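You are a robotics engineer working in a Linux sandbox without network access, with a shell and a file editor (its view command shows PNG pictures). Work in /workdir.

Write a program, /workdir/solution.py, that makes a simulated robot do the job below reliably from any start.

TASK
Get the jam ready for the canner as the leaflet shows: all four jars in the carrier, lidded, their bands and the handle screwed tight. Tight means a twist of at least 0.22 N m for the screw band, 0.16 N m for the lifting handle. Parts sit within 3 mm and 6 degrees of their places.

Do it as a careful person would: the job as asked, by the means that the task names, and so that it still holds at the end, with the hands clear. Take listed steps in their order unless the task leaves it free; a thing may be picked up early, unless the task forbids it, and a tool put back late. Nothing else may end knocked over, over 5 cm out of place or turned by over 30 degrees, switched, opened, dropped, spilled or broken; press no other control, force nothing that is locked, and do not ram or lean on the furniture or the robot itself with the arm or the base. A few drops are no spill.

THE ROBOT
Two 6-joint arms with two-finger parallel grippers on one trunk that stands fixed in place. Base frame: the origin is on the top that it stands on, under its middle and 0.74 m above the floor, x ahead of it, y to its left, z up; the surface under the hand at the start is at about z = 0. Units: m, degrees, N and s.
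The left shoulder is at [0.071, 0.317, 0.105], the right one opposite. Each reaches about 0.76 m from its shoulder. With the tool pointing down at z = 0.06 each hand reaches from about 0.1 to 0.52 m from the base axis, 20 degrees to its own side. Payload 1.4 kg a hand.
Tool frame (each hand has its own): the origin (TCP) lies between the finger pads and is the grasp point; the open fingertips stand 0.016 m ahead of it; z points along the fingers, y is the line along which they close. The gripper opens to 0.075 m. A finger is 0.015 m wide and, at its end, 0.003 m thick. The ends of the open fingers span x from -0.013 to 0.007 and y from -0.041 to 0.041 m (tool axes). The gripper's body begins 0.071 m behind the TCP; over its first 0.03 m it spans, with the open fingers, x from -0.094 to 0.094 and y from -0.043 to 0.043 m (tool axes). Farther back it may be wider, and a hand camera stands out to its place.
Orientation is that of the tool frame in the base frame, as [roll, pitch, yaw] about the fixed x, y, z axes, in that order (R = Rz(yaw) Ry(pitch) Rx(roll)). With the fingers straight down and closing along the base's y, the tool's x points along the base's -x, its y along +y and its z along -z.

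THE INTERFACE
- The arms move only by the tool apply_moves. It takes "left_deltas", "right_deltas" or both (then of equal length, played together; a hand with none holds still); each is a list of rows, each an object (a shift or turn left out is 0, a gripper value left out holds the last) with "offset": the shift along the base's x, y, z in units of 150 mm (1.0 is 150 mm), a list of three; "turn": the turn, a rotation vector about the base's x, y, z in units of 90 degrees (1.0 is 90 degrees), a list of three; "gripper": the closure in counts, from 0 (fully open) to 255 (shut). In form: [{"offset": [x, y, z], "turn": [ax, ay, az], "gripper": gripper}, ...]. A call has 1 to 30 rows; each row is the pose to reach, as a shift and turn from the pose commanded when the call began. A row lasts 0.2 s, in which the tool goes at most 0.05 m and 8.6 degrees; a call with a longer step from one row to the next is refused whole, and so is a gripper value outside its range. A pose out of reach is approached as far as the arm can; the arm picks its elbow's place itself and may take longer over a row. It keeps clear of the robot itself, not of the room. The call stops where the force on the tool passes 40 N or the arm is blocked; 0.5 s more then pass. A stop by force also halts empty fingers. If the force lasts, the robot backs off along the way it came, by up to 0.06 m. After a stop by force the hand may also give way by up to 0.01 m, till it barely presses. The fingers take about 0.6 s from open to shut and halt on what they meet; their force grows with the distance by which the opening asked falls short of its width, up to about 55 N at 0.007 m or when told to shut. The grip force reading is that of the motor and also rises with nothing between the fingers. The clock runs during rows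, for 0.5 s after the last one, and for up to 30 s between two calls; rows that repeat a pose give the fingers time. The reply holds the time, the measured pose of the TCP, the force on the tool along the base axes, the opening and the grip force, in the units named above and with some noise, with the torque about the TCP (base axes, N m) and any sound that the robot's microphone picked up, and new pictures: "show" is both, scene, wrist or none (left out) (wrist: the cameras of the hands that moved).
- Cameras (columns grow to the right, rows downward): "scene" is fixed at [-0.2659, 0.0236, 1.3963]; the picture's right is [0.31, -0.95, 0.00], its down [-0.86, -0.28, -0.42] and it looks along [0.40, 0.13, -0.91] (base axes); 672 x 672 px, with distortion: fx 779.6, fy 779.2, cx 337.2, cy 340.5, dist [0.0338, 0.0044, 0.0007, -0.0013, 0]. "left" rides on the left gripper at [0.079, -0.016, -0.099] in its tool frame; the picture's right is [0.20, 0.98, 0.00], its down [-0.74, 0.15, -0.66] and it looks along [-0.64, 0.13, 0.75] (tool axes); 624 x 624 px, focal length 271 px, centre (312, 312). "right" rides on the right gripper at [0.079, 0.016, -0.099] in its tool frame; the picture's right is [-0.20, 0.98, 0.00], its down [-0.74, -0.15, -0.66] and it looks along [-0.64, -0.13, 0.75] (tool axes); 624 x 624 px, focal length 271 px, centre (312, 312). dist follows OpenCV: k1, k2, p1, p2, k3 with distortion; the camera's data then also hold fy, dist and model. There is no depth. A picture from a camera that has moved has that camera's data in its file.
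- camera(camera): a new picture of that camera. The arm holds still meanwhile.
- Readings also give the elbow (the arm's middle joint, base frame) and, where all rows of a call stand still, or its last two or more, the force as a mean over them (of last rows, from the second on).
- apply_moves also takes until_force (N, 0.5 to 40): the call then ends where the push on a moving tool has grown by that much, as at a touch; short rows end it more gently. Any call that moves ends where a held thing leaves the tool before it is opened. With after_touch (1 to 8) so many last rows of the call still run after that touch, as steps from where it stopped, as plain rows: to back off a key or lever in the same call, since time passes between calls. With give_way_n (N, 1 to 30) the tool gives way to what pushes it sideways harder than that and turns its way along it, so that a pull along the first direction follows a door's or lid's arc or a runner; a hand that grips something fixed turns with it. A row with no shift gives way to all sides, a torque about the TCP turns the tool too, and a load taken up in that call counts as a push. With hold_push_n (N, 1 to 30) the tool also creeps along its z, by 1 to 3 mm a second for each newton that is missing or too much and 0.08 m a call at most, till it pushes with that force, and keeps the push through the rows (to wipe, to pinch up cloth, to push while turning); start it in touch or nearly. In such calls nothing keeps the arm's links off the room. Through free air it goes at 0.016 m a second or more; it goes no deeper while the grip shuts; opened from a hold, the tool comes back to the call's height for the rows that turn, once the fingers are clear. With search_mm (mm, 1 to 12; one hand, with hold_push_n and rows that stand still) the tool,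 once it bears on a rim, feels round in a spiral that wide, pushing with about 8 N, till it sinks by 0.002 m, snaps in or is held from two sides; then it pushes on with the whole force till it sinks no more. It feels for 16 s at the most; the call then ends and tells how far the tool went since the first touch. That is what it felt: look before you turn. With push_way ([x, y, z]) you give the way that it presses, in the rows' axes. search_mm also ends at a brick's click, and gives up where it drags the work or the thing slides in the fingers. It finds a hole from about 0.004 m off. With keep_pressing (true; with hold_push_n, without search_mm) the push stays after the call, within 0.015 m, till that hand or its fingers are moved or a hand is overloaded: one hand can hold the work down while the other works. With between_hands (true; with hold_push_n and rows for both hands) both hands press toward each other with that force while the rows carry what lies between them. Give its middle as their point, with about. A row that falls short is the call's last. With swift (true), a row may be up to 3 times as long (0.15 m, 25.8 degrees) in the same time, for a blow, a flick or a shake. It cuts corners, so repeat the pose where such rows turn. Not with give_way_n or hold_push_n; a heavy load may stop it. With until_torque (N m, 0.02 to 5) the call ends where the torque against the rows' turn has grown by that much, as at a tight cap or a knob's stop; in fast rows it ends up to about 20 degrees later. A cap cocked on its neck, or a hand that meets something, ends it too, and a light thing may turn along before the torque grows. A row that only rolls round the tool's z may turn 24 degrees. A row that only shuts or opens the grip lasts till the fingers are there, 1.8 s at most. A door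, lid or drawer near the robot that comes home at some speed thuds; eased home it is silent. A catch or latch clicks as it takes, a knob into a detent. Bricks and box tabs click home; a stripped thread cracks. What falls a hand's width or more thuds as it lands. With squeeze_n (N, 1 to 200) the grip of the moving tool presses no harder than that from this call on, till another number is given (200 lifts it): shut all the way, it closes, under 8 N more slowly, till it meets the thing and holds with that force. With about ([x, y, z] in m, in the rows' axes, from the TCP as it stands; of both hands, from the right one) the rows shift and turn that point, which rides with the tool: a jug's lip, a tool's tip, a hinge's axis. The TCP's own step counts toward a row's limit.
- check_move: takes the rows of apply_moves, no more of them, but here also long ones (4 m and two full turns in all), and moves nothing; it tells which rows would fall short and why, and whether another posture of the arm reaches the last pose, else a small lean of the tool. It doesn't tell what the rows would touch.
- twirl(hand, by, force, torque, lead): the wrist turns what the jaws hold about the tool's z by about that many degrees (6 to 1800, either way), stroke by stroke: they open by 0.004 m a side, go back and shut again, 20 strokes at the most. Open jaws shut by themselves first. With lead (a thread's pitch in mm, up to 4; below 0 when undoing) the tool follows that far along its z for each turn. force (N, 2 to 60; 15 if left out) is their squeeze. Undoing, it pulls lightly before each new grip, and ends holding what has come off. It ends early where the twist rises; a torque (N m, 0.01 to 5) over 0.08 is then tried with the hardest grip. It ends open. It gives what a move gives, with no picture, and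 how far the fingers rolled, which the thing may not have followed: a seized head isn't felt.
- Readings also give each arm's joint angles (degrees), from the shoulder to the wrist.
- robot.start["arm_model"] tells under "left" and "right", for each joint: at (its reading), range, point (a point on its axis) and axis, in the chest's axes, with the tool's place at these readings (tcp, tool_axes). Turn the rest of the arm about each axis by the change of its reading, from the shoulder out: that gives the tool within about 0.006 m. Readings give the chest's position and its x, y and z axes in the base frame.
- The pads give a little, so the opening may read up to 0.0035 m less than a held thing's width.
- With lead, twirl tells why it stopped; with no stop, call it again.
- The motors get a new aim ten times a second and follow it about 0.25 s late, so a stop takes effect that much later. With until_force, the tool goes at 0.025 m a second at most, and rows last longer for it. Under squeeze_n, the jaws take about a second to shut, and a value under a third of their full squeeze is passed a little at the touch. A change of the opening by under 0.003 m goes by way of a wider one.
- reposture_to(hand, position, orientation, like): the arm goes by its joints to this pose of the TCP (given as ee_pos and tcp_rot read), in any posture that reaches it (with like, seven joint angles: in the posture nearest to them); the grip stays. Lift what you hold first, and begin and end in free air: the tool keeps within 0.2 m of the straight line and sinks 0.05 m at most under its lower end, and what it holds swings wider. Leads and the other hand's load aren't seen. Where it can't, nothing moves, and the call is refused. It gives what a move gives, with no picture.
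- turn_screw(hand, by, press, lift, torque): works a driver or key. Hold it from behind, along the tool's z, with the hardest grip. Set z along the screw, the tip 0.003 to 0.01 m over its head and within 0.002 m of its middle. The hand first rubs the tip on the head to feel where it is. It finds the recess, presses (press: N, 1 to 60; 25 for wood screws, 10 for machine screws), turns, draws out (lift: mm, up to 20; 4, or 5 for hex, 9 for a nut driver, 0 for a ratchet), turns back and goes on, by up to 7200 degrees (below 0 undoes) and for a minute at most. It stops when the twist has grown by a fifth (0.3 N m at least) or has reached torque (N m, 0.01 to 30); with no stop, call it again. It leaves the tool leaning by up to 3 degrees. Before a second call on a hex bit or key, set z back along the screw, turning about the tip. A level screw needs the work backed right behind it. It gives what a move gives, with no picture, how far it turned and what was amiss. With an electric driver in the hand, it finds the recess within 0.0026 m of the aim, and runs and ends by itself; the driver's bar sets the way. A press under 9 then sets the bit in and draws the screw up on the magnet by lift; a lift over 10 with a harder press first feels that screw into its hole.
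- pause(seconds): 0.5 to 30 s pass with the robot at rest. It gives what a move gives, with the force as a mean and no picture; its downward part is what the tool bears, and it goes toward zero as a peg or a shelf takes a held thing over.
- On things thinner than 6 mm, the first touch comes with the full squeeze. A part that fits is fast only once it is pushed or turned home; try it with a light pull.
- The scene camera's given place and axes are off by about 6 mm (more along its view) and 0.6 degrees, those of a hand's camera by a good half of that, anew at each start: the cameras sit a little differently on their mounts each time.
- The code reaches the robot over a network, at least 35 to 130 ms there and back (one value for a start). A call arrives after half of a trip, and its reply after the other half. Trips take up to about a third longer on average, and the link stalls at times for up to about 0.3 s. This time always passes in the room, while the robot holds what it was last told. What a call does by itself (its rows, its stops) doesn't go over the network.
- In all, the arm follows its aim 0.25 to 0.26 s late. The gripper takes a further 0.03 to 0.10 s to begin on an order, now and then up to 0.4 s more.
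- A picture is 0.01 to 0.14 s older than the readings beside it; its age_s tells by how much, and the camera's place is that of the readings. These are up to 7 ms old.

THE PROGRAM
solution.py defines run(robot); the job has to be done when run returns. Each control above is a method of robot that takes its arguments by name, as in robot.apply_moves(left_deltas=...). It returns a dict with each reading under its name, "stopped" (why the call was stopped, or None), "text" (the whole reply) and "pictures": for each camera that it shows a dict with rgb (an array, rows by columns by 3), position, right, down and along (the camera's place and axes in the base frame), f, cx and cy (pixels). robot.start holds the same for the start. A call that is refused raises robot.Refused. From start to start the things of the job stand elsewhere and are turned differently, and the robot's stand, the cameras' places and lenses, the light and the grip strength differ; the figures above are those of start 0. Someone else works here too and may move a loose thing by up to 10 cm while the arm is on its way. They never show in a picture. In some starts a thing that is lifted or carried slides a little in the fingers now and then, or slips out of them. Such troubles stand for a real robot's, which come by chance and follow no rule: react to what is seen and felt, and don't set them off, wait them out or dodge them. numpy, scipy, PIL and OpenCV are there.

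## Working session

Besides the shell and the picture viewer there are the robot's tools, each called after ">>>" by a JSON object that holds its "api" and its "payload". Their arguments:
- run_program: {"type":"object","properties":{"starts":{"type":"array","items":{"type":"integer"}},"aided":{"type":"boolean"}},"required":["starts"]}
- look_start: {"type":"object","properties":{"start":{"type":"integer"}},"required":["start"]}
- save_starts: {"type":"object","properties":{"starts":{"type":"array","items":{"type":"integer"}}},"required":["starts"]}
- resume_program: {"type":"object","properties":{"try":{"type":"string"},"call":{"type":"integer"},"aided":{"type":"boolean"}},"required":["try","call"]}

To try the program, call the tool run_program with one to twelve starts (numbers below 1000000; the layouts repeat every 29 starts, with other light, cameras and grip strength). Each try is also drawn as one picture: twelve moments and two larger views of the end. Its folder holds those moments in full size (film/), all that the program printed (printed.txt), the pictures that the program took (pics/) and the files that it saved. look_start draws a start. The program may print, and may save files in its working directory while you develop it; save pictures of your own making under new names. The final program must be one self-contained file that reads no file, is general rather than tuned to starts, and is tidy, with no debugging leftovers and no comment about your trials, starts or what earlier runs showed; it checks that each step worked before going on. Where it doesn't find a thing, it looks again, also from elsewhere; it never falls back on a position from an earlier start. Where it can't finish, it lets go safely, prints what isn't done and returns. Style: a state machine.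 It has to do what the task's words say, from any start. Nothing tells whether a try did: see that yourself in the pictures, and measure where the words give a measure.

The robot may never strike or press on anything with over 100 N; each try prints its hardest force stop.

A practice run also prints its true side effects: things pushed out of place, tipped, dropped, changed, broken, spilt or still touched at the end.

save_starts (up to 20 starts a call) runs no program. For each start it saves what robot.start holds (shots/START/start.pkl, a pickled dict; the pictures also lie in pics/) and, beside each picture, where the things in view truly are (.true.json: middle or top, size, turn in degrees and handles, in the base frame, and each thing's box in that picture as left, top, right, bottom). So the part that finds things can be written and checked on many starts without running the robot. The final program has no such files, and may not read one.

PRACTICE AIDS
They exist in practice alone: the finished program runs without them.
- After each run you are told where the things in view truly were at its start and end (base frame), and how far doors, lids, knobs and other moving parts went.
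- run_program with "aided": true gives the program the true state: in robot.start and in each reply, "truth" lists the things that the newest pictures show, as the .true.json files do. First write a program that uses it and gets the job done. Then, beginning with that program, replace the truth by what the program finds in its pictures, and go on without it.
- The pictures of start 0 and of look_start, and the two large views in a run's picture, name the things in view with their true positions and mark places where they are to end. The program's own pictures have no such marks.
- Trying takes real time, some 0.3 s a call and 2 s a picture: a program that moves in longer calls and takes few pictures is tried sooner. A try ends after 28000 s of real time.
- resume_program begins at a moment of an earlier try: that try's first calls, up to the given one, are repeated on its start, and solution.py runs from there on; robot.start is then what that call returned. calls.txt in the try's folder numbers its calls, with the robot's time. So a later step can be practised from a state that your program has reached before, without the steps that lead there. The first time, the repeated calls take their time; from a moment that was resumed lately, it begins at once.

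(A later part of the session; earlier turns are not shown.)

```bash
cd /workdir/dev; cat s/e_plan.py
```

```text
# ---------------------------------------------------------------- planning

LEANS, ROLLS = rad([-34, -24, -12, 0, 8, 15, 22, 29, 35]), rad(np.arange(-130, 131, 10))
LIFT = 0.015        # how far a part is raised before it is carried off
RELAY_COST = 1.0    # the bother of setting a part down on the way


@dataclass
class Errand:
    """One part's way from the table to its seat, or to a spot where it can be fetched better."""
    arm: Arm
    thing: Thing
    lean: float
    pick_heading: float
    place_heading: float
    seat: int = None
    spot: np.ndarray = None
    stroke: tuple = None    # the headings between which the hand can turn the part, clockwise
    cost: float = 0.0
    attempts: int = 0
    turned: float = 0.0     # how far the part has been screwed on
    caught: bool = False    # whether a pull has shown that its thread holds
    let_go: bool = False
    twists: list = field(default_factory=list)

    def stroke_left(self):
        return self.place_heading - self.stroke[1]

    def hover(self):
        """How far over its target the part is brought before the last look."""
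        return 0.012 + (0 if self.seat is None else self.thing.kind.entry - self.thing.kind.rest)


def grip_pose(kind, foot, heading, lean):
    axes = attitude(heading, lean)
    return foot + UP * kind.grip_height - axes[..., 2] * kind.pad, axes


def opening(kind):
    """How far the jaws stand open round a part."""
    return 2 * kind.radius + 0.018


def clear_of(kind):
    """The rise from gripping a part till the fingertips are just over it."""
    return kind.height - kind.grip_height + 0.016 - kind.pad + 0.01


def stance_of(arm, position, axes):
    """A pose as its radius and bearing from the arm's base, its height, its roll from that bearing and its lean."""
    heading, lean = heading_and_lean(axes)
    offset = position - arm.base
    return np.array([span(offset), bearing(offset), position[2], wrap(heading - bearing(offset)), lean])


def pose_of(arm, stance):
    radius, angle, height, roll, lean = np.moveaxis(np.asarray(stance), -1, 0)
    return arm.base + polar(radius, angle, height), attitude(angle + roll, lean)


def hand_balls(arm, width, load=None):
    """The hand, and the part that it holds as (kind, foot, axes), as balls in tool axes: x, y, z and radius."""
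    balls = [(0.08, -0.018 * arm.side, -0.096, 0.018), (0.045, -0.008 * arm.side, -0.106, 0.012), (-0.044, 0, -0.14, 0.035)]
    balls += [(x, y, -0.086, 0.016) for x in (-0.08, -0.056, -0.032, -0.008) for y in (-0.03, 0, 0.03)]
    for side, part in product((1, -1), np.linspace(0, 1, 6)):
        corners = finger_corners(width, side)
        back, back_outside, front, front_outside = corners[:4] + part * (corners[4:] - corners[:4])
        balls += [(*point, 0) for point in (back, back_outside, front, front_outside, (back_outside + front) / 2)]
    if load:
        kind, foot, axes = load
        points = np.vstack([polar(radius, np.arange(10) * np.pi / 5, height) for radius, height in kind.rings])
        balls += [(*point, 0) for point in foot + points @ axes.T]
        balls += [(*(foot + axes[:, 2] * height), 0.007) for height in np.linspace(0.007, kind.height - 0.007, 5)]
    return np.array(balls)


def own_room(arm, q, balls):
    """The hand's distance from where the robot would stop it before its own arm and that arm's foot."""
    (shoulder, elbow, _, _, position), axes = chain(arm.base, np.nan_to_num(q))
    hand = position[..., None, :] + balls[:, :3] @ undo(axes)
    gaps = [norm(hand - (shoulder + part * (elbow - shoulder))[..., None, :], axis=-1) - radius
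            for part, radius in ((0, 0.053), (0.25, 0.04), (0.5, 0.04), (0.75, 0.04))]
    return (np.min([*gaps, (abs(hand - arm.base) - [0.041, 0.107, 0.075]).max(-1)], 0) - balls[:, 3]).min(-1)


def raised(arm, stance, height):
    """The stance moved straight up to that height, or as far as the arm reaches."""
    stances = np.tile(stance, (21, 1))
    stances[:, 2] = np.linspace(stance[2], max(height, stance[2]), 21)
    return stances[np.cumprod(margin(arm.joints(*pose_of(arm, stances[1:]))) > 4).sum()]


def leg(arm, start, goal, by_joints=False):
    """Joint angles on the way from one stance to another, the last twice so that the corner isn't cut."""
    out, round_, up, roll, lean = goal - start
    count = max(norm([out, round_ * max(start[0], goal[0]), up]) / 0.024, norm([round_ + roll, lean]) / rad(6), abs(round_) / rad(5))
    parts = np.r_[np.linspace(0, 1, int(count) + 2)[1:], 1][:, None] if count > 0.05 else np.zeros((0, 1))
    if by_joints:
        first, last = arm.joints(*pose_of(arm, [start, goal]))
        return first + parts * (last - first)
    return arm.joints(*pose_of(arm, start + parts * (goal - start)))


class Planner:
    """Finds grips, routes and errands that the arms can reach and that keep clear of everything."""

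    def __init__(self, world):
        self.world, self.liked_roll, self.setbacks = world, 0.0, Counter()

    def room(self, arm, position, axes, balls, but=None):
        """For each pose, the least distance of the hand and arm from all else; negative if it can't be reached."""
        q = arm.joints(position, axes)
        shoulder, elbow, forearm, wrist, _ = chain(arm.base, np.nan_to_num(q))[0]
        links = [a + part * (b - a) for a, b in ((shoulder, elbow), (elbow, forearm), (forearm, wrist))
                 for part in (0.25, 0.5, 0.75, 1)]
        hand = position[..., None, :] + balls[:, :3] @ undo(axes)
        points, radii = np.concatenate([hand, np.stack(links, -2)], -2), np.r_[balls[:, 3], [0.035] * len(links)]
        gaps = np.full(points.shape[:-1], 1.0)
        for x, y, radius, height in [*self.world.posts(but), (arm.base[0], -arm.base[1], 0.07, 1)]:
            aside = np.sqrt((points[..., 0] - x) ** 2 + (points[..., 1] - y) ** 2) - radius
            gaps = np.minimum(gaps, np.maximum(aside, points[..., 2] - height))
        if self.world.leaflet:
            edge, turn = self.world.leaflet
            depth, along, height = np.moveaxis((points - edge) @ about(2, turn), -1, 0)
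            before = height * np.sin(LEAFLET_LEAN) - depth * np.cos(LEAFLET_LEAN)
            gaps = np.minimum(gaps, np.max([before, abs(along) - LEAFLET_WIDTH / 2, height - LEAFLET_HEIGHT], 0) - 0.008)
        return np.where(margin(q) > 3, np.minimum((gaps - radii).min(-1), own_room(arm, q, balls)), -1.0)

    def route(self, arm, start, goal, load=None, but=None):
        """Joint angles from one stance to another: up, across and down, and with a load no higher than need be; or None.

        Where the wrist can't keep a level line of closing all the way, an empty hand goes across by its joints.
        """
        balls = hand_balls(arm, 2 * load[0].radius if load else arm.width, load)
        needed = np.clip(self.room(arm, *pose_of(arm, [start, goal]), balls, but).min() - 0.002, -0.05, 0.006)
        lowest = max(start[2], goal[2], 0.045 + norm(load[1]) if load else 0.165)
        best, cheapest = None, np.inf
        for by_joints, height in product([False] if load else [False, True], lowest + np.array([0, 0.015, 0.03, 0.05, 0.075, 0.1])):
            ends = [raised(arm, stance, height) for stance in (start, goal)]
            for radius in (None, 0.2, 0.28, 0.36):
                bends = [[radius, angle, height, 0 if by_joints else roll, lean if load else max(lean, rad(22))]
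                         for _, angle, _, roll, lean in ends if radius]
                stops = np.array([ends[0], *bends, ends[1]])
                across = [leg(arm, a, b, by_joints) for a, b in zip(stops, stops[1:])]
                path = np.vstack([leg(arm, start, ends[0]), *across, leg(arm, ends[1], goal), arm.joints(*pose_of(arm, goal))])
                positions, axes = arm.pose(path)
                steps = norm(np.diff(positions, axis=0, prepend=[pose_of(arm, start)[0]]), axis=1)
                if steps.sum() + by_joints < cheapest:
                    gaps = self.room(arm, positions, axes, balls, but)
                    cost = (steps * (1 + (np.clip(0.025 - gaps, 0, None) / 0.005) ** 2)).sum() + by_joints
                    sinks = arm.pose(np.vstack(across))[0][:, 2].min(initial=1) < stops[:, 2].min() - 0.015
                    if gaps.min() > needed and not sinks and cost < cheapest:
                        best, cheapest = path, cost
        return best

    def lookout(self, arm, point, roll, lean=None, height=0.21):
        """The free stance, higher than all the parts, from which the hand's camera has a point of the table best in view."""
        lean = np.interp(span(point - arm.base), [0.2, 0.5], rad([9, 25])) if lean is None else lean
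        stances = np.array(list(product(np.linspace(0.17, 0.35, 7), rad(np.arange(-80, 81, 5)),
                                        np.linspace(0.165, height, 4), [roll], [lean])))
        position, axes = pose_of(arm, stances)
        way, sight = point - position - axes @ arm.mount[0], axes @ arm.mount[1] @ [0, -0.37, 0.93]
        costs = norm(way / norm(way, axis=1, keepdims=True) - sight, axis=1) - 4 * stances[:, 2]
        return stances[(costs + 9 * (self.room(arm, position, axes, hand_balls(arm, arm.width)) < 0.025)).argmin()]

    def grips(self, arm, kind, foot):
        """For each lean, how awkward it is to grip a part standing there, and the best heading to do it from."""
        headings = bearing(foot - arm.base) + ROLLS
        position, axes = grip_pose(kind, foot + UP * np.array([0, clear_of(kind)])[:, None, None, None], headings, LEANS[:, None])
        spare = margin(arm.joints(position, axes)).min(0)
        least = self.room(arm, position, axes, hand_balls(arm, opening(kind)), foot).min(0) if spare.max() > 3 else spare * 0
        costs = (4 * np.clip(1 - least / 0.02, 0, 1) ** 2 + 2 * np.clip(1 - spare / 12, 0, 1)
                 + 0.4 * (ROLLS - self.liked_roll) ** 2 + 5 * (LEANS[:, None] - rad(15)) ** 2)
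        costs[(least < 0.004) | (spare < 4.3)] = np.inf
        return costs.min(1), headings[costs.argmin(1)]

    def can_grip(self, errand):
        """Whether the hand still has room to go down on the errand's part."""
        arm, kind, foot = errand.arm, errand.thing.kind, self.world.foot(errand.thing)
        poses = grip_pose(kind, foot + UP * np.array([[0], [clear_of(kind)]]), errand.pick_heading, errand.lean)
        return self.room(arm, *poses, hand_balls(arm, opening(kind)), foot).min() > 0.002

    def wrench(self, kind, foot, axes, press, side):
        """The force and torque at the TCP that press a seated part down and, by a share, toward the carrier's middle."""
        force = press * (side * (self.world.centre() - at(foot, 0)) / POCKET_CIRCLE - UP)
        return np.concatenate(np.broadcast_arrays(force, np.cross(axes[..., 2] * kind.pad, force)), -1)

    def stroke(self, arm, kind, foot, lean):
        """The longest clockwise run of headings through which the hand can turn a part on its seat, or None."""
        headings = bearing(foot - arm.base) + rad(np.arange(90, -91, -10))
        position, axes = grip_pose(kind, foot, headings, lean)
        q, balls = arm.joints(position, axes), hand_balls(arm, opening(kind))
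        aim = q + arm.strain(q, self.wrench(kind, foot, axes, 1.1 * kind.thread.firm_press, kind.thread.side))
        free = (self.room(arm, position, axes, balls, foot) > 0.008) & (margin(q) > 6)
        free &= (own_room(arm, aim, balls) > 0.008) & (margin(aim) > 1)
        run = max((run[free[run]] for run in np.split(np.arange(len(free)), np.flatnonzero(~free))), key=len)
        return (headings[run[0]], headings[run[-1]]) if len(run) > 6 else None

    def seatings(self, arm, kind):
        """The ways for an arm to put a part on the carrier: cost, number of the lean and the errand's second half."""
        ways, feet = [], {number: self.world.seat(kind, number) + UP * kind.rest for number in self.world.empty_seats(kind)}
        for number, foot in feet.items():
            far_first = 15 * max(span(other - arm.base) - span(foot - arm.base) for other in feet.values()) * (kind is JAR)
            for lean, (cost, heading) in enumerate(zip(*self.grips(arm, kind, foot))):
                stroke = self.stroke(arm, kind, foot, LEANS[lean]) if kind.thread and np.isfinite(cost) else None
                if kind.thread:
                    cost += 3 / (stroke[0] - stroke[1]) if stroke else np.inf
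                if np.isfinite(cost):
                    ways.append((cost + far_first, lean, {"place_heading": heading, "seat": number, "stroke": stroke}))
        return ways

    def settings(self, arm, kind, spot):
        """The same for putting it down on the table."""
        return [(cost, lean, {"place_heading": heading, "spot": spot})
                for lean, (cost, heading) in enumerate(zip(*self.grips(arm, kind, spot))) if np.isfinite(cost)]

    def easiest(self, things, endings):
        """The easiest errand for one of these parts that has a route, of the endings listed by arm; or None."""
        errands = []
        for thing, (arm, ways) in product(things, endings.items()):
            source = self.world.foot(thing)
            costs, headings = self.grips(arm, thing.kind, source)
            for cost, lean, ending in ways:
                errand = Errand(arm, thing, LEANS[lean], headings[lean], **ending)
                errand.cost = (cost + costs[lean] + 2 * span(source - self.target(errand)) - 3 * thing.clearest
                               + self.setbacks[thing.kind, arm, errand.lean])
                errands += [errand] if np.isfinite(errand.cost) else []
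        for errand in sorted(errands, key=lambda errand: errand.cost)[:24]:
            arm, kind, source = errand.arm, errand.thing.kind, self.world.foot(errand.thing)
            position, axes = grip_pose(kind, source, errand.pick_heading, errand.lean)
            over = grip_pose(kind, self.target(errand) + UP * errand.hover(), errand.place_heading, errand.lean)
            if self.route(arm, stance_of(arm, position + UP * LIFT, axes), stance_of(arm, *over),
                          (kind, axes.T @ (source - position), axes.T), source) is not None:
                return errand
        return None

    def target(self, errand):
        kind = errand.thing.kind
        return errand.spot if errand.seat is None else self.world.seat(kind, errand.seat) + UP * kind.rest

    def free_spots(self, arms):
        """A few spots of bare table with room around them, the handiest for these arms first."""
        bare = cv2.distanceTransform(np.uint8(self.world.bare), cv2.DIST_L2, 3)[::4, ::4] * CELL
        spots, chosen = GRID[::4, ::4], []
        gaps = np.min([bare] + [span(spots - [x, y, 0]) - radius for x, y, radius, _ in self.world.posts()], 0)
        costs = np.max([abs(span(spots - arm.base) - 0.29) for arm in arms], 0) + 2 * np.clip(0.08 - gaps, 0, None)
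        usable = (gaps > 0.045) & (spots[..., 0] > 0.1)
        for spot in spots[usable][np.argsort(costs[usable])][:300]:
            if len(chosen) < 5 and all(span(spot - other) > 0.05 for other in chosen):
                chosen.append(spot)
        return chosen

    def errand(self, kind):
        """Take a part of this kind to the carrier or, if that is easier, first to a handier spot; or None."""
        things, arms = self.world.parts(kind), self.world.arms
        seatings = {arm: self.seatings(arm, kind) for arm in arms}
        errands = [self.easiest(things, seatings)]
        for group in (arms, arms[:1], arms[1:]):
            for spot in self.free_spots(group):
                picks = {arm: self.grips(arm, kind, spot)[0] + 2 * span(spot - self.world.centre()) for arm in arms}
                onward = min((cost + picks[arm][lean] for arm in arms for cost, lean, _ in seatings[arm]), default=np.inf)
                if np.isfinite(onward) and (relay := self.easiest(things, {arm: self.settings(arm, kind, spot) for arm in group})):
                    relay.cost += onward + RELAY_COST
                    errands.append(relay)
        return min(filter(None, errands), key=lambda errand: errand.cost, default=None)

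    def redirect(self, errand, to_seat):
        """The errand with a new ending for the part in the hand: on a seat again, or else on the table."""
        arm, kind = errand.arm, errand.thing.kind
        ways = self.seatings(arm, kind) if to_seat else []
        if not any(LEANS[lean] == errand.lean for _, lean, _ in ways):
            spots = self.free_spots([arm]) + ([] if errand.thing.level else [self.world.foot(errand.thing)])
            ways = [way for spot in spots for way in self.settings(arm, kind, spot)]
        endings = [ending for _, lean, ending in sorted(ways, key=lambda way: way[0]) if LEANS[lean] == errand.lean]
        if not endings:
            return errand
        ending = endings[0 if "seat" in endings[0] else errand.attempts % len(endings)]
        return replace(errand, **{"seat": None, "spot": None, "stroke": None, **ending})
```

```bash
cd /workdir/dev; cat s/f_job.py
```

```text
# ---------------------------------------------------------------- the job

MOST_ATTEMPTS, MOST_TROUBLES, MOST_ERRANDS = 4, 30, 70


class Job:
    """The state machine: each state is a method that returns the next one."""

    def __init__(self, robot):
        self.robot, self.world = robot, World(robot)
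        self.planner = Planner(self.world)
        self.errand, self.active = None, None
        self.troubles = self.errands = self.surveys = self.given_up = 0

    def run(self):
        state = self.start
        while state:
            try:
                state = state()
            except (Trouble, self.robot.Refused) as trouble:
                print(f"{state.__name__}: {trouble}")
                self.troubles += 1
                self.planner.liked_roll = rad([0, 50, -50][self.troubles % 3])
                state = self.recover if self.troubles < MOST_TROUBLES + 2 * MOST_ATTEMPTS else self.report

    # -- moving and looking

    def travel(self, arm, stance, **options):
        """Go to a stance by a clear route; the other arm makes way first."""
        world = self.world
        if self.active not in (None, arm):
            self.park()
        self.active = arm
        way = self.planner.route(arm, stance_of(arm, *arm.pose()), stance, world.held and (world.held, *world.in_hand()))
        if way is None:
            raise Trouble(f"no clear route for the {arm.name} arm")
        world.belief.loosen(arm.errors[6:9], [0.0004] * 3)
        return arm.follow(way, **options)

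    def park(self):
        self.travel(self.active, np.array([0.25, rad(65) * self.active.side, 0.24, 0, rad(25)]))
        self.active = None

    def observe(self, arm, reply):
        view = View(arm, reply["pictures"][arm.name])
        self.world.find_carrier(view)
        if self.world.carrier_seen_in and not self.world.held:
            self.world.map_table(view)
        return view

    def look_from(self, arm, stance):
        return self.observe(arm, self.travel(arm, stance, hold=3, show="wrist"))

    def rise(self, arm, height, **options):
        """Go straight up by that much, or as far as the arm reaches, and look."""
        stance = stance_of(arm, *arm.pose())
        return self.observe(arm, arm.line(*pose_of(arm, raised(arm, stance, stance[2] + height)), hold=3, show="wrist", **options))

    def lookouts(self, roll):
        """Stances from which the two hands see the whole table."""
        for arm in sorted(self.world.arms, key=lambda arm: arm is not self.active):
            for radius, angle in ((0.2, -60), (0.55, -45), (0.55, 0), (0.2, 0), (0.2, 60), (0.55, 45)):
                yield arm, self.planner.lookout(arm, arm.base + polar(radius, rad(angle) * arm.side), roll, height=0.25)

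    def pose_for(self, foot, turned=0.0):
        """The tool's pose that has the held part upright with its foot there, and turned on clockwise by that much."""
        offset, turn = self.world.in_hand()
        axes = about(2, self.errand.place_heading - turned) @ turn.T
        return foot - axes @ offset, axes

    def holds(self, arm, kind):
        return abs(arm.width - 2 * kind.radius + 0.001) < 0.004

    def shut_on(self, arm, kind, squeeze):
        arm.shut(squeeze)
        if not self.holds(arm, kind):
            raise Trouble(f"the jaws didn't close on the {kind.name}")

    def turn(self, angle, press=0.0, side=0.0, pace=rad(5)):
        """Turn the hand about the seated part's axis and press; a clockwise turn screws the part on."""
        errand, arm, kind = self.errand, self.errand.arm, self.errand.thing.kind
        angles = np.linspace(0, angle, int(abs(angle) / pace) + 2 if angle else 6)[1:]
        turned = errand.turned + np.maximum(angles, 0)
        feet = at(self.planner.target(errand), np.maximum(kind.rest - kind.thread.pitch * turned / rad(360), kind.home))
        positions, axes = self.pose_for(feet, angles)
        errand.place_heading, errand.turned = errand.place_heading - angle, turned[-1]
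        arm.follow(arm.joints(positions, axes), self.planner.wrench(kind, feet[-1], axes[-1], press, side), hold=0)

    # -- states: finding things

    def start(self):
        for arm in self.world.arms:
            position, _ = arm.pose()
            arm.line(at(position, 0.21), attitude(bearing(position - arm.base), rad(25)))
        for self.active in self.world.arms:
            self.park()
        return self.seek_carrier

    def seek_carrier(self):
        for roll in rad([0, 50, -50]):
            for arm, stance in self.lookouts(roll):
                self.world.find_carrier(View(arm, self.travel(arm, stance, hold=3, show="wrist")["pictures"][arm.name]))
                if self.world.carrier_seen_in:
                    return self.calibrate
        print("The carrier is nowhere to be seen.")
        return self.finish

    def calibrate(self):
        """Each hand looks at the carrier from several sides, which shows the errors of its arm."""
        for arm in sorted(self.world.arms, key=lambda arm: span(self.world.centre() - arm.base)):
            for roll, lean in ((0, None), (65, None), (0, rad(34)), (-65, None), (0, rad(9))):
                reply = self.travel(arm, self.planner.lookout(arm, self.world.centre(), rad(roll), lean), hold=3, show="wrist")
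                self.world.find_carrier(View(arm, reply["pictures"][arm.name]))
        if not self.world.dots_seen_in:
            raise Trouble("the carrier's dots weren't made out")
        return self.survey

    def survey(self):
        """Look the table over; while parts are missing, again from other sides."""
        for roll in rad([0, 55, -55]):
            for arm, stance in self.lookouts(roll):
                self.look_from(arm, stance)
                if self.surveys and not self.world.missing():
                    return self.choose
            self.surveys += 1
            self.world.find_leaflet()
            if not self.world.missing():
                break
        self.given_up = self.world.missing()
        return self.choose

    def choose(self):
        kind = next((kind for kind in PARTS if self.world.empty_seats(kind)), None)
        self.errand, self.errands = None, self.errands + 1
        if kind is None or self.troubles >= MOST_TROUBLES or self.errands > MOST_ERRANDS:
            return self.finish
        if self.world.missing() > self.given_up:
            return self.survey
        self.errand = self.planner.errand(kind)
        if self.errand is None:
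            print(f"No {kind.name} is in sight and within reach.")
            return self.finish
        return self.approach

    # -- states: one errand

    def approach(self):
        """Go over the part and look, go lower and look again: it may have been moved."""
        errand, world = self.errand, self.world
        arm, thing, kind = errand.arm, errand.thing, errand.thing.kind
        planned = world.foot(thing)
        arm.open(opening(kind))
        for low in (False, True):
            position, axes = grip_pose(kind, world.foot(thing) + UP * clear_of(kind), errand.pick_heading, errand.lean)
            world.belief.loosen(thing.index, [0.003, 0.003])
            if low:
                view = self.observe(arm, arm.line(position, axes, hold=3, show="wrist"))
            else:
                view = self.look_from(arm, raised(arm, stance_of(arm, position, axes), max(0.165, position[2] + 0.04)))
            if thing.seen_in is not view:
                world.forget(thing)
                if world.missing() > self.given_up:
                    raise Trouble(f"the {kind.name} isn't where it was")
                return self.choose
            if span(world.foot(thing) - planned) > 0.012 or not self.planner.can_grip(errand):
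                return self.choose
        return self.grasp

    def grasp(self):
        errand, world = self.errand, self.world
        arm, kind = errand.arm, errand.thing.kind
        position, axes = grip_pose(kind, world.foot(errand.thing), errand.pick_heading, errand.lean)
        arm.settle(position + UP * clear_of(kind), axes, (0.002, 0.002, 0.005))
        arm.line(position, axes, step=0.008)
        arm.settle(position, axes, (0.0012, 0.0012, 0.0015))
        self.shut_on(arm, kind, kind.squeeze)
        world.take(arm, errand.thing)
        return self.regrip if errand.turned else self.lift

    def lift(self):
        arm, kind = self.errand.arm, self.world.held
        self.world.find_held(self.rise(arm, LIFT, step=0.005, wrench=[0, 0, kind.weight, 0, 0, 0]))
        return self.carry

    def carry(self):
        errand, arm = self.errand, self.errand.arm
        view = self.look_from(arm, stance_of(arm, *self.pose_for(self.planner.target(errand) + UP * errand.hover())))
        if not self.holds(arm, self.world.held):
            raise Trouble(f"the {self.world.held.name} has left the hand")
        self.world.find_held(view)
        return self.place

    def place(self):
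        """Set the part down with a light press; its height tells whether it has gone in."""
        errand, world = self.errand, self.world
        arm, kind, target = errand.arm, world.held, self.planner.target(errand)
        above = self.pose_for(target + UP * (errand.hover() - 0.007))
        arm.line(*above, step=0.004)
        arm.settle(*above, (0.0007, 0.0007, 0.003) if errand.spot is None else (0.003,) * 3)
        arm.line(*self.pose_for(target + UP * (errand.hover() - 0.013)), step=0.003, hold=0)
        arm.line(*self.pose_for(target - UP * 0.001), step=0.003, rows=3, wrench=[0, 0, -3, 0, 0, 0])
        short = world.carried(*arm.pose())[0][2] - target[2]
        if errand.spot is None and short > max(0.0025, (kind.entry - kind.rest) / 4):
            raise Trouble(f"the {kind.name} doesn't go in")
        return self.engage if errand.stroke else self.release

    def engage(self):
        """Turn the part back on its thread to where the stroke begins, and grip it hard."""
        errand = self.errand
        self.turn(min(errand.place_heading - errand.stroke[0], 0), press=3)
        self.shut_on(errand.arm, errand.thing.kind, 200)
        return self.screw

    def screw(self):
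        """One stroke of the free run."""
        errand, thread = self.errand, self.errand.thing.kind.thread
        self.turn(0, thread.press)
        self.turn(min(errand.stroke_left(), thread.free_run - errand.turned), thread.press)
        if errand.stroke_left() > rad(15):
            return self.tighten
        self.turn(0)
        return self.tug

    def tug(self):
        """The handle would topple if let go before its thread has caught: try it with a light pull."""
        errand, arm = self.errand, self.errand.arm
        if errand.thing.kind is HANDLE and not errand.caught:
            position, axes = arm.pose()
            arm.line(position + UP * 0.007, axes, step=0.003)
            if arm.pose()[0][2] > position[2] + 0.004:
                errand.turned = 0.0
                raise Trouble("the handle's thread hasn't caught")
            errand.caught = True
            self.turn(0)
        return self.regrip

    def regrip(self):
        """Open, go back to where the stroke begins and grip again."""
        errand, arm, kind = self.errand, self.errand.arm, self.errand.thing.kind
        arm.open(opening(kind))
        self.world.hold(kind, UP * kind.pad, errand.lean)
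        self.turn(min(errand.place_heading - errand.stroke[0], 0), pace=rad(7))
        self.shut_on(arm, kind, 200)
        return self.screw if errand.turned < kind.thread.free_run - rad(20) else self.tighten

    def tighten(self):
        """Go on in short steps, with the press kept just under the robot's force limit, till the twist stays high."""
        errand, arm, kind = self.errand, self.errand.arm, self.errand.thing.kind
        press = wanted = kind.thread.firm_press - errand.attempts
        self.turn(0, press, kind.thread.side)
        while errand.stroke_left() > rad(5):
            self.turn(min(rad(10), errand.stroke_left()), press, kind.thread.side, pace=rad(3.5))
            errand.twists.append(arm.moment[2])
            if sum(errand.twists[-3:]) / 3 >= kind.thread.tight:
                self.turn(0)
                return self.release
            press = min(press + np.clip(0.6 * (wanted - norm(arm.force)), -4, 2), 1.3 * wanted)
        self.turn(0)
        if errand.turned > kind.thread.free_run + rad(600):
            errand.attempts = MOST_ATTEMPTS
            raise Trouble(f"the {kind.name} doesn't get tight")
        return self.regrip

    def release(self):
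        errand, arm = self.errand, self.errand.arm
        errand.let_go, self.world.held = True, None
        arm.line(*arm.pose(), rows=2, wrench=np.zeros(6))
        arm.open(opening(errand.thing.kind))
        return self.check

    def check(self):
        """Draw the hand up and see that the part sits straight on its seat; in doubt, look from other sides too."""
        errand, arm, kind = self.errand, self.errand.arm, self.errand.thing.kind
        view, there = self.rise(arm, clear_of(kind) + 0.015, step=0.01), False
        if errand.seat is None:
            return self.choose
        for roll in (None, 50, -50):
            if roll:
                view = self.look_from(arm, self.planner.lookout(arm, self.planner.target(errand), rad(roll)))
            foot = at(self.planner.target(errand), kind.home)
            if view.shows(kind, foot):
                there = True
                if kind is JAR or not view.crooked(kind, foot):
                    self.world.seated[kind].add(errand.seat)
                    return self.choose
        print(f"The {kind.name} {'sits crooked' if there else 'is not'} on its seat.")
        if not there:
            return self.choose
        return self.refit if errand.attempts < MOST_ATTEMPTS else self.finish

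    # -- states: when something is amiss, and the end

    def refit(self):
        """Go back to a part that sits crooked, to place it anew or to screw it on further."""
        errand, arm, kind = self.errand, self.errand.arm, self.errand.thing.kind
        foot = at(self.planner.target(errand), kind.home)
        errand.thing = Thing(kind, self.world.belief.add(foot[:2], [0.002, 0.002]), level=kind.home)
        errand.pick_heading, errand.twists, errand.let_go = errand.place_heading, [], False
        errand.attempts += 1
        self.travel(arm, stance_of(arm, *grip_pose(kind, foot + UP * clear_of(kind), errand.pick_heading, errand.lean)))
        return self.grasp

    def recover(self):
        """After a trouble: screw on, or try again with the part in the hand, or put it down, or look for it."""
        errand, world = self.errand, self.world
        if errand is None or self.active is not errand.arm:
            if self.active:
                self.rise(self.active, 0.02)
            return self.finish if self.troubles >= MOST_TROUBLES else self.choose if world.dots_seen_in else self.seek_carrier
        arm, kind = errand.arm, errand.thing.kind
        errand.attempts += 1
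        self.planner.setbacks[kind, arm, errand.lean] += 1
        hopeful = errand.attempts < MOST_ATTEMPTS and self.troubles < MOST_TROUBLES
        if world.held and errand.turned:
            errand.place_heading = errand.place_heading + wrap(heading_and_lean(arm.pose()[1])[0] - errand.place_heading)
            if hopeful:
                return self.tug
        elif world.held and self.holds(arm, kind):
            world.find_held(self.rise(arm, errand.hover(), step=0.005, wrench=[0, 0, kind.weight, 0, 0, 0]))
            self.errand = self.planner.redirect(errand, to_seat=hopeful and errand.seat is not None)
            return self.carry
        arm.wrench, world.held = np.zeros(6), None
        arm.open(opening(kind))
        if errand.let_go and hopeful:
            return self.check
        self.errand, below = None, at(arm.pose()[0], 0)
        self.rise(arm, clear_of(kind) + 0.015, step=0.01)
        if errand.turned:
            return self.finish
        self.look_from(arm, self.planner.lookout(arm, below, self.planner.liked_roll))
        return self.choose

    def finish(self):
        self.errand = None
        if self.active:
            self.park()
        return self.report

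    def report(self):
        left = [f"{len(self.world.empty_seats(kind))} {kind.name}(s)" for kind in PARTS if self.world.empty_seats(kind)]
        print("Not in place: " + ", ".join(left) if left else "The jam is ready for the canner.")


def run(robot):
    Job(robot).run()
```

```bash
cd /workdir/dev; cat dbg.py rp.py lib.py ed.py t15.py pl1.py; cat x.py
```

```text
# ================= debugging tail (development only)
import pickle,builtins,traceback,base64,zlib,os,time as _time,copy
np.set_printoptions(precision=1,suppress=True,linewidth=220)
_out=open('out.txt','w');_log=[];_T={};_G={'calls':0,'time':0,'views':[],'last':None}
def dp(*a): builtins.print(*a,file=_out,flush=True)
def print(*a): builtins.print(*a);dp('!!',*a)
TN={'jar carrier':CARRIER,'jam jar':JAR,'jar lid':LID,'screw band':BAND,'lifting handle':HANDLE}
def tr(kind,p):
    c=[t for t in (_G['last'] or {}).get('truth',[]) if TN.get(t['name']) is kind]
    if not c: return None
    t=min(c,key=lambda t:span(np.array(t['centre'])-p));f=np.array(t['centre'])-UP*{CARRIER:.013,JAR:.035,LID:.0075,BAND:.0105,HANDLE:.062}[kind]
    return (f,t['tilt'],t['yaw']) if span(f-p)<.06 else None
class Spy:
    def __init__(s,r): s.r=r;s.Refused=r.Refused;s.start=r.start
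    def __getattr__(s,n):
        def f(**k):
            _G['calls']+=1;o=getattr(s.r,n)(**k)
            if 'time' in o and 'left_ee_pos' in o: _G['time']=o['time']
            if o.get('pictures'): _G['last']=o
            _log.append((n,k,{x:v for x,v in o.items() if x!='pictures'}))
            ex=[l for l in o['text'].split('\n') if l.strip() and not l.startswith(('left_','right_','chest','time','left joints','right joints','truth','picture'))]
            if ex and not (len(ex)==1 and ex[0].startswith('stops so far')): dp('    text',_G['calls'],ex)
            return o
        return f
_V=View.__init__
def _vi(s,arm,pic):
    _V(s,arm,pic);_G['views'].append(dict(call=_G['calls'],hand=arm.name,q=s.q,width=arm.width,jpg=cv2.imencode('.png',pic['rgb'][:440])[1] if KEEP else None,f=pic['f'],truth=_G['last'].get('truth'),x=arm.belief.x.copy(),state=_G.get('state'),mount=arm.mount,table=arm.table_colour,job=_G['info']()))
View.__init__=_vi
def truth_seat(kind,n,W):
    c=tr(CARRIER,W.centre())
    if c is None: return None
    S=[at(c[0],0)+polar(0 if kind is HANDLE else .066,rad(c[2]+45+90*k)) for k in range(4)]
    return min(S,key=lambda s:span(s-W.seat(kind,n)))
def snap(job,state):
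    W=job.world;keep=[(t,t.seen_in) for t in W.loose];j=copy.copy(job)
    class P(pickle.Pickler):
        def persistent_id(s,o): return 'robot' if isinstance(o,Spy) else 'view' if isinstance(o,View) else ('kind',o.name) if isinstance(o,Kind) else ('cls',o.__name__) if isinstance(o,type) and o.__name__ in('Job','World','Arm','Belief','Planner','Errand','Thing') else None
    import io;b=io.BytesIO();P(b).dump(job)
    open(f"snap_{_G['calls']:04d}_{state}.b64",'w').write(base64.b64encode(zlib.compress(b.getvalue())).decode())
def unsnap(s,robot):
    class U(pickle.Unpickler):
        def persistent_load(s,p): return robot if p=='robot' else 'view' if p=='view' else globals()[p[1]] if p[0]=='cls' else globals()[p[1].upper()]
    import io;return U(io.BytesIO(zlib.decompress(base64.b64decode(s)))).load()
def wrap_state(name):
    f=getattr(Job,name)
    def g(s):
        _G['state']=name;W=s.world
        if name in('choose','engage','carry','tighten'): snap(s,name)
        if STOP and STOP(s,name): return None
        n=f(s);e=s.errand;m=''
        try:
            if name=='calibrate' or name=='survey':
                for a in W.arms:
                    x=W.belief.x[a.errors];sd=np.sqrt(np.diag(W.belief.cov)[a.errors]);m+=f'\n   {a.name[0]} {deg(x[:6])} {x[6:12]*1e3} sd {deg(sd[:6])} {sd[6:12]*1e3}'
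                m+=f'\n   missing {W.missing()} n {len(W.loose)} C {W.centre()*1e3} leaflet {W.leaflet and (W.leaflet[0]*1e3,deg(W.leaflet[1]))}'
            elif name=='choose' and e and n==s.approach:
                f0=W.foot(e.thing);t=s.planner.target(e);a=e.arm
                m=f'=== {e.thing.kind.name} {a.name} lean {deg(e.lean):.0f} from {f0[:2]*1e3} r{span(f0-a.base)*1e3:.0f} roll {deg(e.pick_heading-bearing(f0-a.base)):.0f} to {e.seat} {t[:2]*1e3} r{span(t-a.base)*1e3:.0f} roll {deg(e.place_heading-bearing(t-a.base)):.0f} stroke {e.stroke and deg(np.array(e.stroke)-bearing(t-a.base))} cost {e.cost:.1f}'
            elif name=='approach':
                t=tr(e.thing.kind,W.foot(e.thing));m=f'seen-true {t and (W.foot(e.thing)-t[0])*1e3}'
            elif name in('lift','carry') and W.held:
                p,R=W.carried(*e.arm.pose());t=tr(W.held,p);g=W.belief.x[W.grip]
                m=f'w {e.arm.width} grip {g[:3]*1e3} tilt {deg(g[3:5]-[0,e.lean])} sd {np.sqrt(np.diag(W.belief.cov)[W.grip[:3]])*1e3} held {_G.get("held")}'
                if t:
                    if name=='carry' and e.seat is not None and (S:=truth_seat(W.held,e.seat,W)) is not None: m+=f' REL {((p-W.seat(W.held,e.seat))-(t[0]-S))*1e3} dots {W.dots_seen_in is _G["view"]} car {W.carrier_seen_in is _G["view"]}'
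                    else: m+=f' abs {(p-t[0])*1e3}'
                    m+=f' truetilt {t[1]}'
            elif name=='place' and W.held:
                m=f'off {(W.carried(*e.arm.pose())[0]-s.planner.target(e))*1e3} F {e.arm.force} -> {n.__name__}'
            elif name=='check' and e.seat is not None:
                k=e.thing.kind;p=at(s.planner.target(e),k.home);t=tr(k,p);S=truth_seat(k,e.seat,W);M=_G.pop('M',None)
                m=f'share {_G.pop("sh",None)} measured {M and (M[0]*1e3,round(float(deg(M[1])),1))} true {t and S is not None and ((t[0]-at(S,k.home))*1e3,t[1])} {yaws(s)}'
            elif name in('screw','regrip','tighten','engage'):
                m=f'turned {deg(e.turned):.0f} w {e.arm.width} '+' '.join(_G.pop('tw',[]))
            elif name=='tug': m=f'{_G.pop("ln",None)}'
            elif name=='recover': m=f'-> {n.__name__}'
        except Exception: m=traceback.format_exc()
        dp(f"[{_G['calls']} {_G['time']:.0f}s] {name}",m)
        return n
    g.__name__=name;setattr(Job,name,g)
for _n in ('start seek_carrier calibrate survey choose approach grasp lift carry place engage screw tug regrip tighten release check refit recover finish '+MORE).split(): wrap_state(_n)
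_fh=World.find_held
def _fh2(s,v): _G['view']=v;r=_fh(s,v);_G['held']=r;return r
World.find_held=_fh2
def yaws(s):
    e=s.errand;k=e.thing.kind
    if not k.thread: return ''
    p=s.planner.target(e);a=tr(k,p);b=tr(JAR if k is BAND else CARRIER,p)
    return f'yaw {a and a[2]} below {b and b[2]} diff {a and b and (a[2]-b[2])%360}'
_turn=Job.turn
def _turn2(s,angle,press=0,side=0,**k):
    a=s.errand.arm;K=s.errand.thing.kind
    if YAWS and _G['state']=='tighten' and not press and 'truth' in _G['last']:
        s.robot.camera(camera=a.name);_G.setdefault('tw',[]).append(yaws(s))
    _turn(s,angle,press,side,**k)
    if press>5:
        off=(s.world.carried(*a.pose())[0]-s.planner.target(s.errand))*1e3
        _G.setdefault('tw',[]).append(f'[{deg(s.errand.turned):.0f} N{press:.0f} F{norm(a.force):.0f}/{span(a.force):.0f} M{a.moment[2]:.2f} z{off[2]:.1f}]')
Job.turn=_turn2
_me=View.measure
def _me2(s,k,f): _G['M']=_me(s,k,f);return _G['M']
View.measure=_me2
_sh=View.shows
def _sh2(s,k,f): _G['sh']=round(float(s.share(s.colours[k.colour],f+UP*k.grip_height,k.radius)),2);return _sh(s,k,f)
View.shows=_sh2
_ln=Arm.line
def _ln2(s,p,R,*a,**k):
    z=s.pose()[0][2];r=_ln(s,p,R,*a,**k)
    if _G['state']=='tug': _G['ln']=(round((s.pose()[0][2]-z)*1e3,1),s.force)
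    return r
Arm.line=_ln2
_settle=Arm.settle
def _settle2(s,p,R,w):
    c=_G['calls'];e0=(s.pose()[0]-p)*1e3;_settle(s,p,R,w)
    if VERB or _G['calls']-c>3: dp('     settle',e0,'->',(s.pose()[0]-p)*1e3,deg(rotvec(s.pose()[1]@R.T)),_G['calls']-c)
Arm.settle=_settle2
def run(robot):
    spy=Spy(robot);_G['last']=robot.start
    try:
        if SNAP:
            job=unsnap(SNAP,spy);first=getattr(job,FIRST);job.start=first
            for a in job.world.arms: a.read(robot.start)
        else: job=Job(spy)
        _G['info']=lambda:(job.errand and job.errand.thing.kind.name,job.errand and job.errand.seat,job.world.held and job.world.held.name)
        if HOOK: HOOK(job)
        job.run()
    except Exception: dp(traceback.format_exc());raise
    finally: pickle.dump((_log,_G['views']),open('log.pkl','wb'));dp('END calls',_G['calls'],'time',_G['time'],'cpu',_time.process_time())
# helpers to replay logged views offline
exec(open('lib.py').read())
import pickle,types,base64,zlib,io,glob
_st=pickle.load(open('/workdir/shots/0/start.pkl','rb'))
def load(run): return pickle.load(open(f'/workdir/runs/{run}/log.pkl','rb'))
def job_at(run,call):
    f=[f for f in sorted(glob.glob(f'/workdir/runs/{run}/snap_*')) if int(f.split('snap_')[1][:4])<=call][-1]
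    class U(pickle.Unpickler):
        def persistent_load(s,p): return None if p=='robot' else 'view' if p=='view' else globals()[p[1]] if p[0]=='cls' else globals()[p[1].upper()]
    return U(io.BytesIO(zlib.decompress(base64.b64decode(open(f).read())))).load()
def view_of(W,v):
    a=[a for a in W.arms if a.name==v['hand']][0];a.q=v['q'];a.slack=np.zeros(6);a.width=v['width'];a.mount=v['mount'];a.table_colour=v['table']
    im=cv2.imdecode(v['jpg'],1);im=np.pad(im,((0,624-len(im)),(0,0),(0,0)))
    return View(a,dict(rgb=im,f=v['f'],cx=312,cy=312)),im
def true_of(v,kind):
    return [(np.array(t['centre'])-UP*{CARRIER:.013,JAR:.035,LID:.0075,BAND:.0105,HANDLE:.062}[kind],t['tilt'],t['yaw']) for t in v['truth'] if TN.get(t['name']) is kind]
import glob,os
for f in sorted(glob.glob('/workdir/dev/s/*.py'),key=lambda f:os.path.basename(f).replace('a_geom','a0')): exec(compile(open(f).read(),f,'exec'))
np.set_printoptions(precision=2,suppress=True,linewidth=190)
TN={'jar carrier':CARRIER,'jam jar':JAR,'jar lid':LID,'screw band':BAND,'lifting handle':HANDLE}
def sub(f,a,b):
    f='/workdir/dev/'+(f if '.' in f else {'a':'s/a_geom.py','k':'s/a2_kinds.py','b':'s/b_arm.py','c':'s/c_view.py','d':'s/d_world.py','e':'s/e_plan.py','f':'s/f_job.py'}[f])
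    s=open(f).read();assert s.count(a)==1,(f,s.count(a),a);open(f,'w').write(s.replace(a,b))
# crops with the true outline for chosen views: t15.py kind run:call,call ...
exec(open('rp.py').read())
import sys
kind=globals()[sys.argv[1]];ims=[]
for spec in sys.argv[2:]:
    run,calls=spec.split(':');run=run if '_' in run else '024_start'+run;L,V=load(run)
    for c in map(int,calls.split(',')):
        v=[v for v in V if v['call']==c][0];W=job_at(run,c).world;view,im=view_of(W,v);W.find_carrier(view)
        T=true_of(v,kind);o=view.arm.pose()[0];foot=min((t[0] for t in T),key=lambda f:span(f-o))
        tr=view.trace(kind,foot);p=view.project((foot+UP*kind.height/2)[None])[0];size=np.ptp(view.project(foot+polar(kind.radius,np.arange(8)*.785,kind.height)),axis=0).max()
        h=int(size*.85)+8;x0,y0=(p-h).astype(int);k=300/(2*h)
        big=cv2.resize(np.pad(im,((300,300),(300,300),(0,0)))[y0+300:y0+300+2*h,x0+300:x0+300+2*h],(300,300),interpolation=cv2.INTER_CUBIC)
        if tr:
            m=tr[0];px=view.project(foot+m.points);px=px+m.normals*(m.offsets-(px*m.normals).sum(1))[:,None]
            for q in px: cv2.circle(big,tuple(((q-[x0,y0]+.5)*k).astype(int)),2,(255,0,255),-1)
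        cv2.putText(big,f"{run[9:]}:{c} {v['state']} {tr and round(tr[1],2)}",(3,14),0,.5,(255,255,0),1,cv2.LINE_AA);ims.append(big)
from sheet import sheet
sheet(ims,5,300)
# planner check on all layouts (truth as map)
exec(open('lib.py').read())
import ds,pickle,sys,time,types,glob
from lay import layout
st=ds.load(0)[0];extra={s%29:ds.load(s)[2] for s in ds.STARTS}
def world_of(k):
    T=extra.get(k) or layout(k);W=World(types.SimpleNamespace(start=st));W.bare[:]=(abs(GRID[...,1])<.7)&(GRID[...,0]<.75)
    for t in T:
        kd=TN.get(t['name']);c=np.array(t['centre'])
        if kd is CARRIER: W.belief.x[W.carrier]=[*c[:2],rad(t['yaw'])]
        elif kd: W.loose.append(Thing(kd,W.belief.add(c[:2],[0,0]),clearest=1))
        elif t['name']=='leaflet':
            a=rad(t['yaw']+90);W.leaflet=(at(c,0)-polar(.093,a),a);W.bare&=((GRID-W.leaflet[0])@about(2,a))[...,0]<0
        else: W.bare&=span(GRID-c)>.05
    return W
if __name__=='__main__':
  for k in map(int,sys.argv[1].split(',')) if len(sys.argv)>1 else range(29):
    W=world_of(k);P=Planner(W);out='';t0=time.time();n0=len(W.loose)
    for kind in PARTS:
        while W.empty_seats(kind) and len(out)<400:
            if not W.parts(kind): out+=' (unknown)';W.seated[kind].add(W.empty_seats(kind)[0]);continue
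            e=P.errand(kind)
            if e is None: out+=f' FAIL {kind.name} {[W.foot(t)[:2] for t in W.parts(kind)]}';W.seated[kind]=set(range(4 if kind is not HANDLE else 1));W.loose=[t for t in W.loose if t.kind is not kind];break
            out+=f" {kind.name[0] if e.seat is not None else '>'}{e.arm.name[0].upper()}{deg(e.lean):.0f}"+(f'/{deg(e.stroke[0]-e.stroke[1]):.0f}' if e.stroke else '')
            if e.seat is None: W.belief.x[e.thing.index]=e.spot[:2]
            else: W.loose.remove(e.thing);W.seated[kind].add(e.seat)
    print(k,n0,out,'%.0fs'%(time.time()-t0),flush=True)
VERB=True;YAWS=True
```

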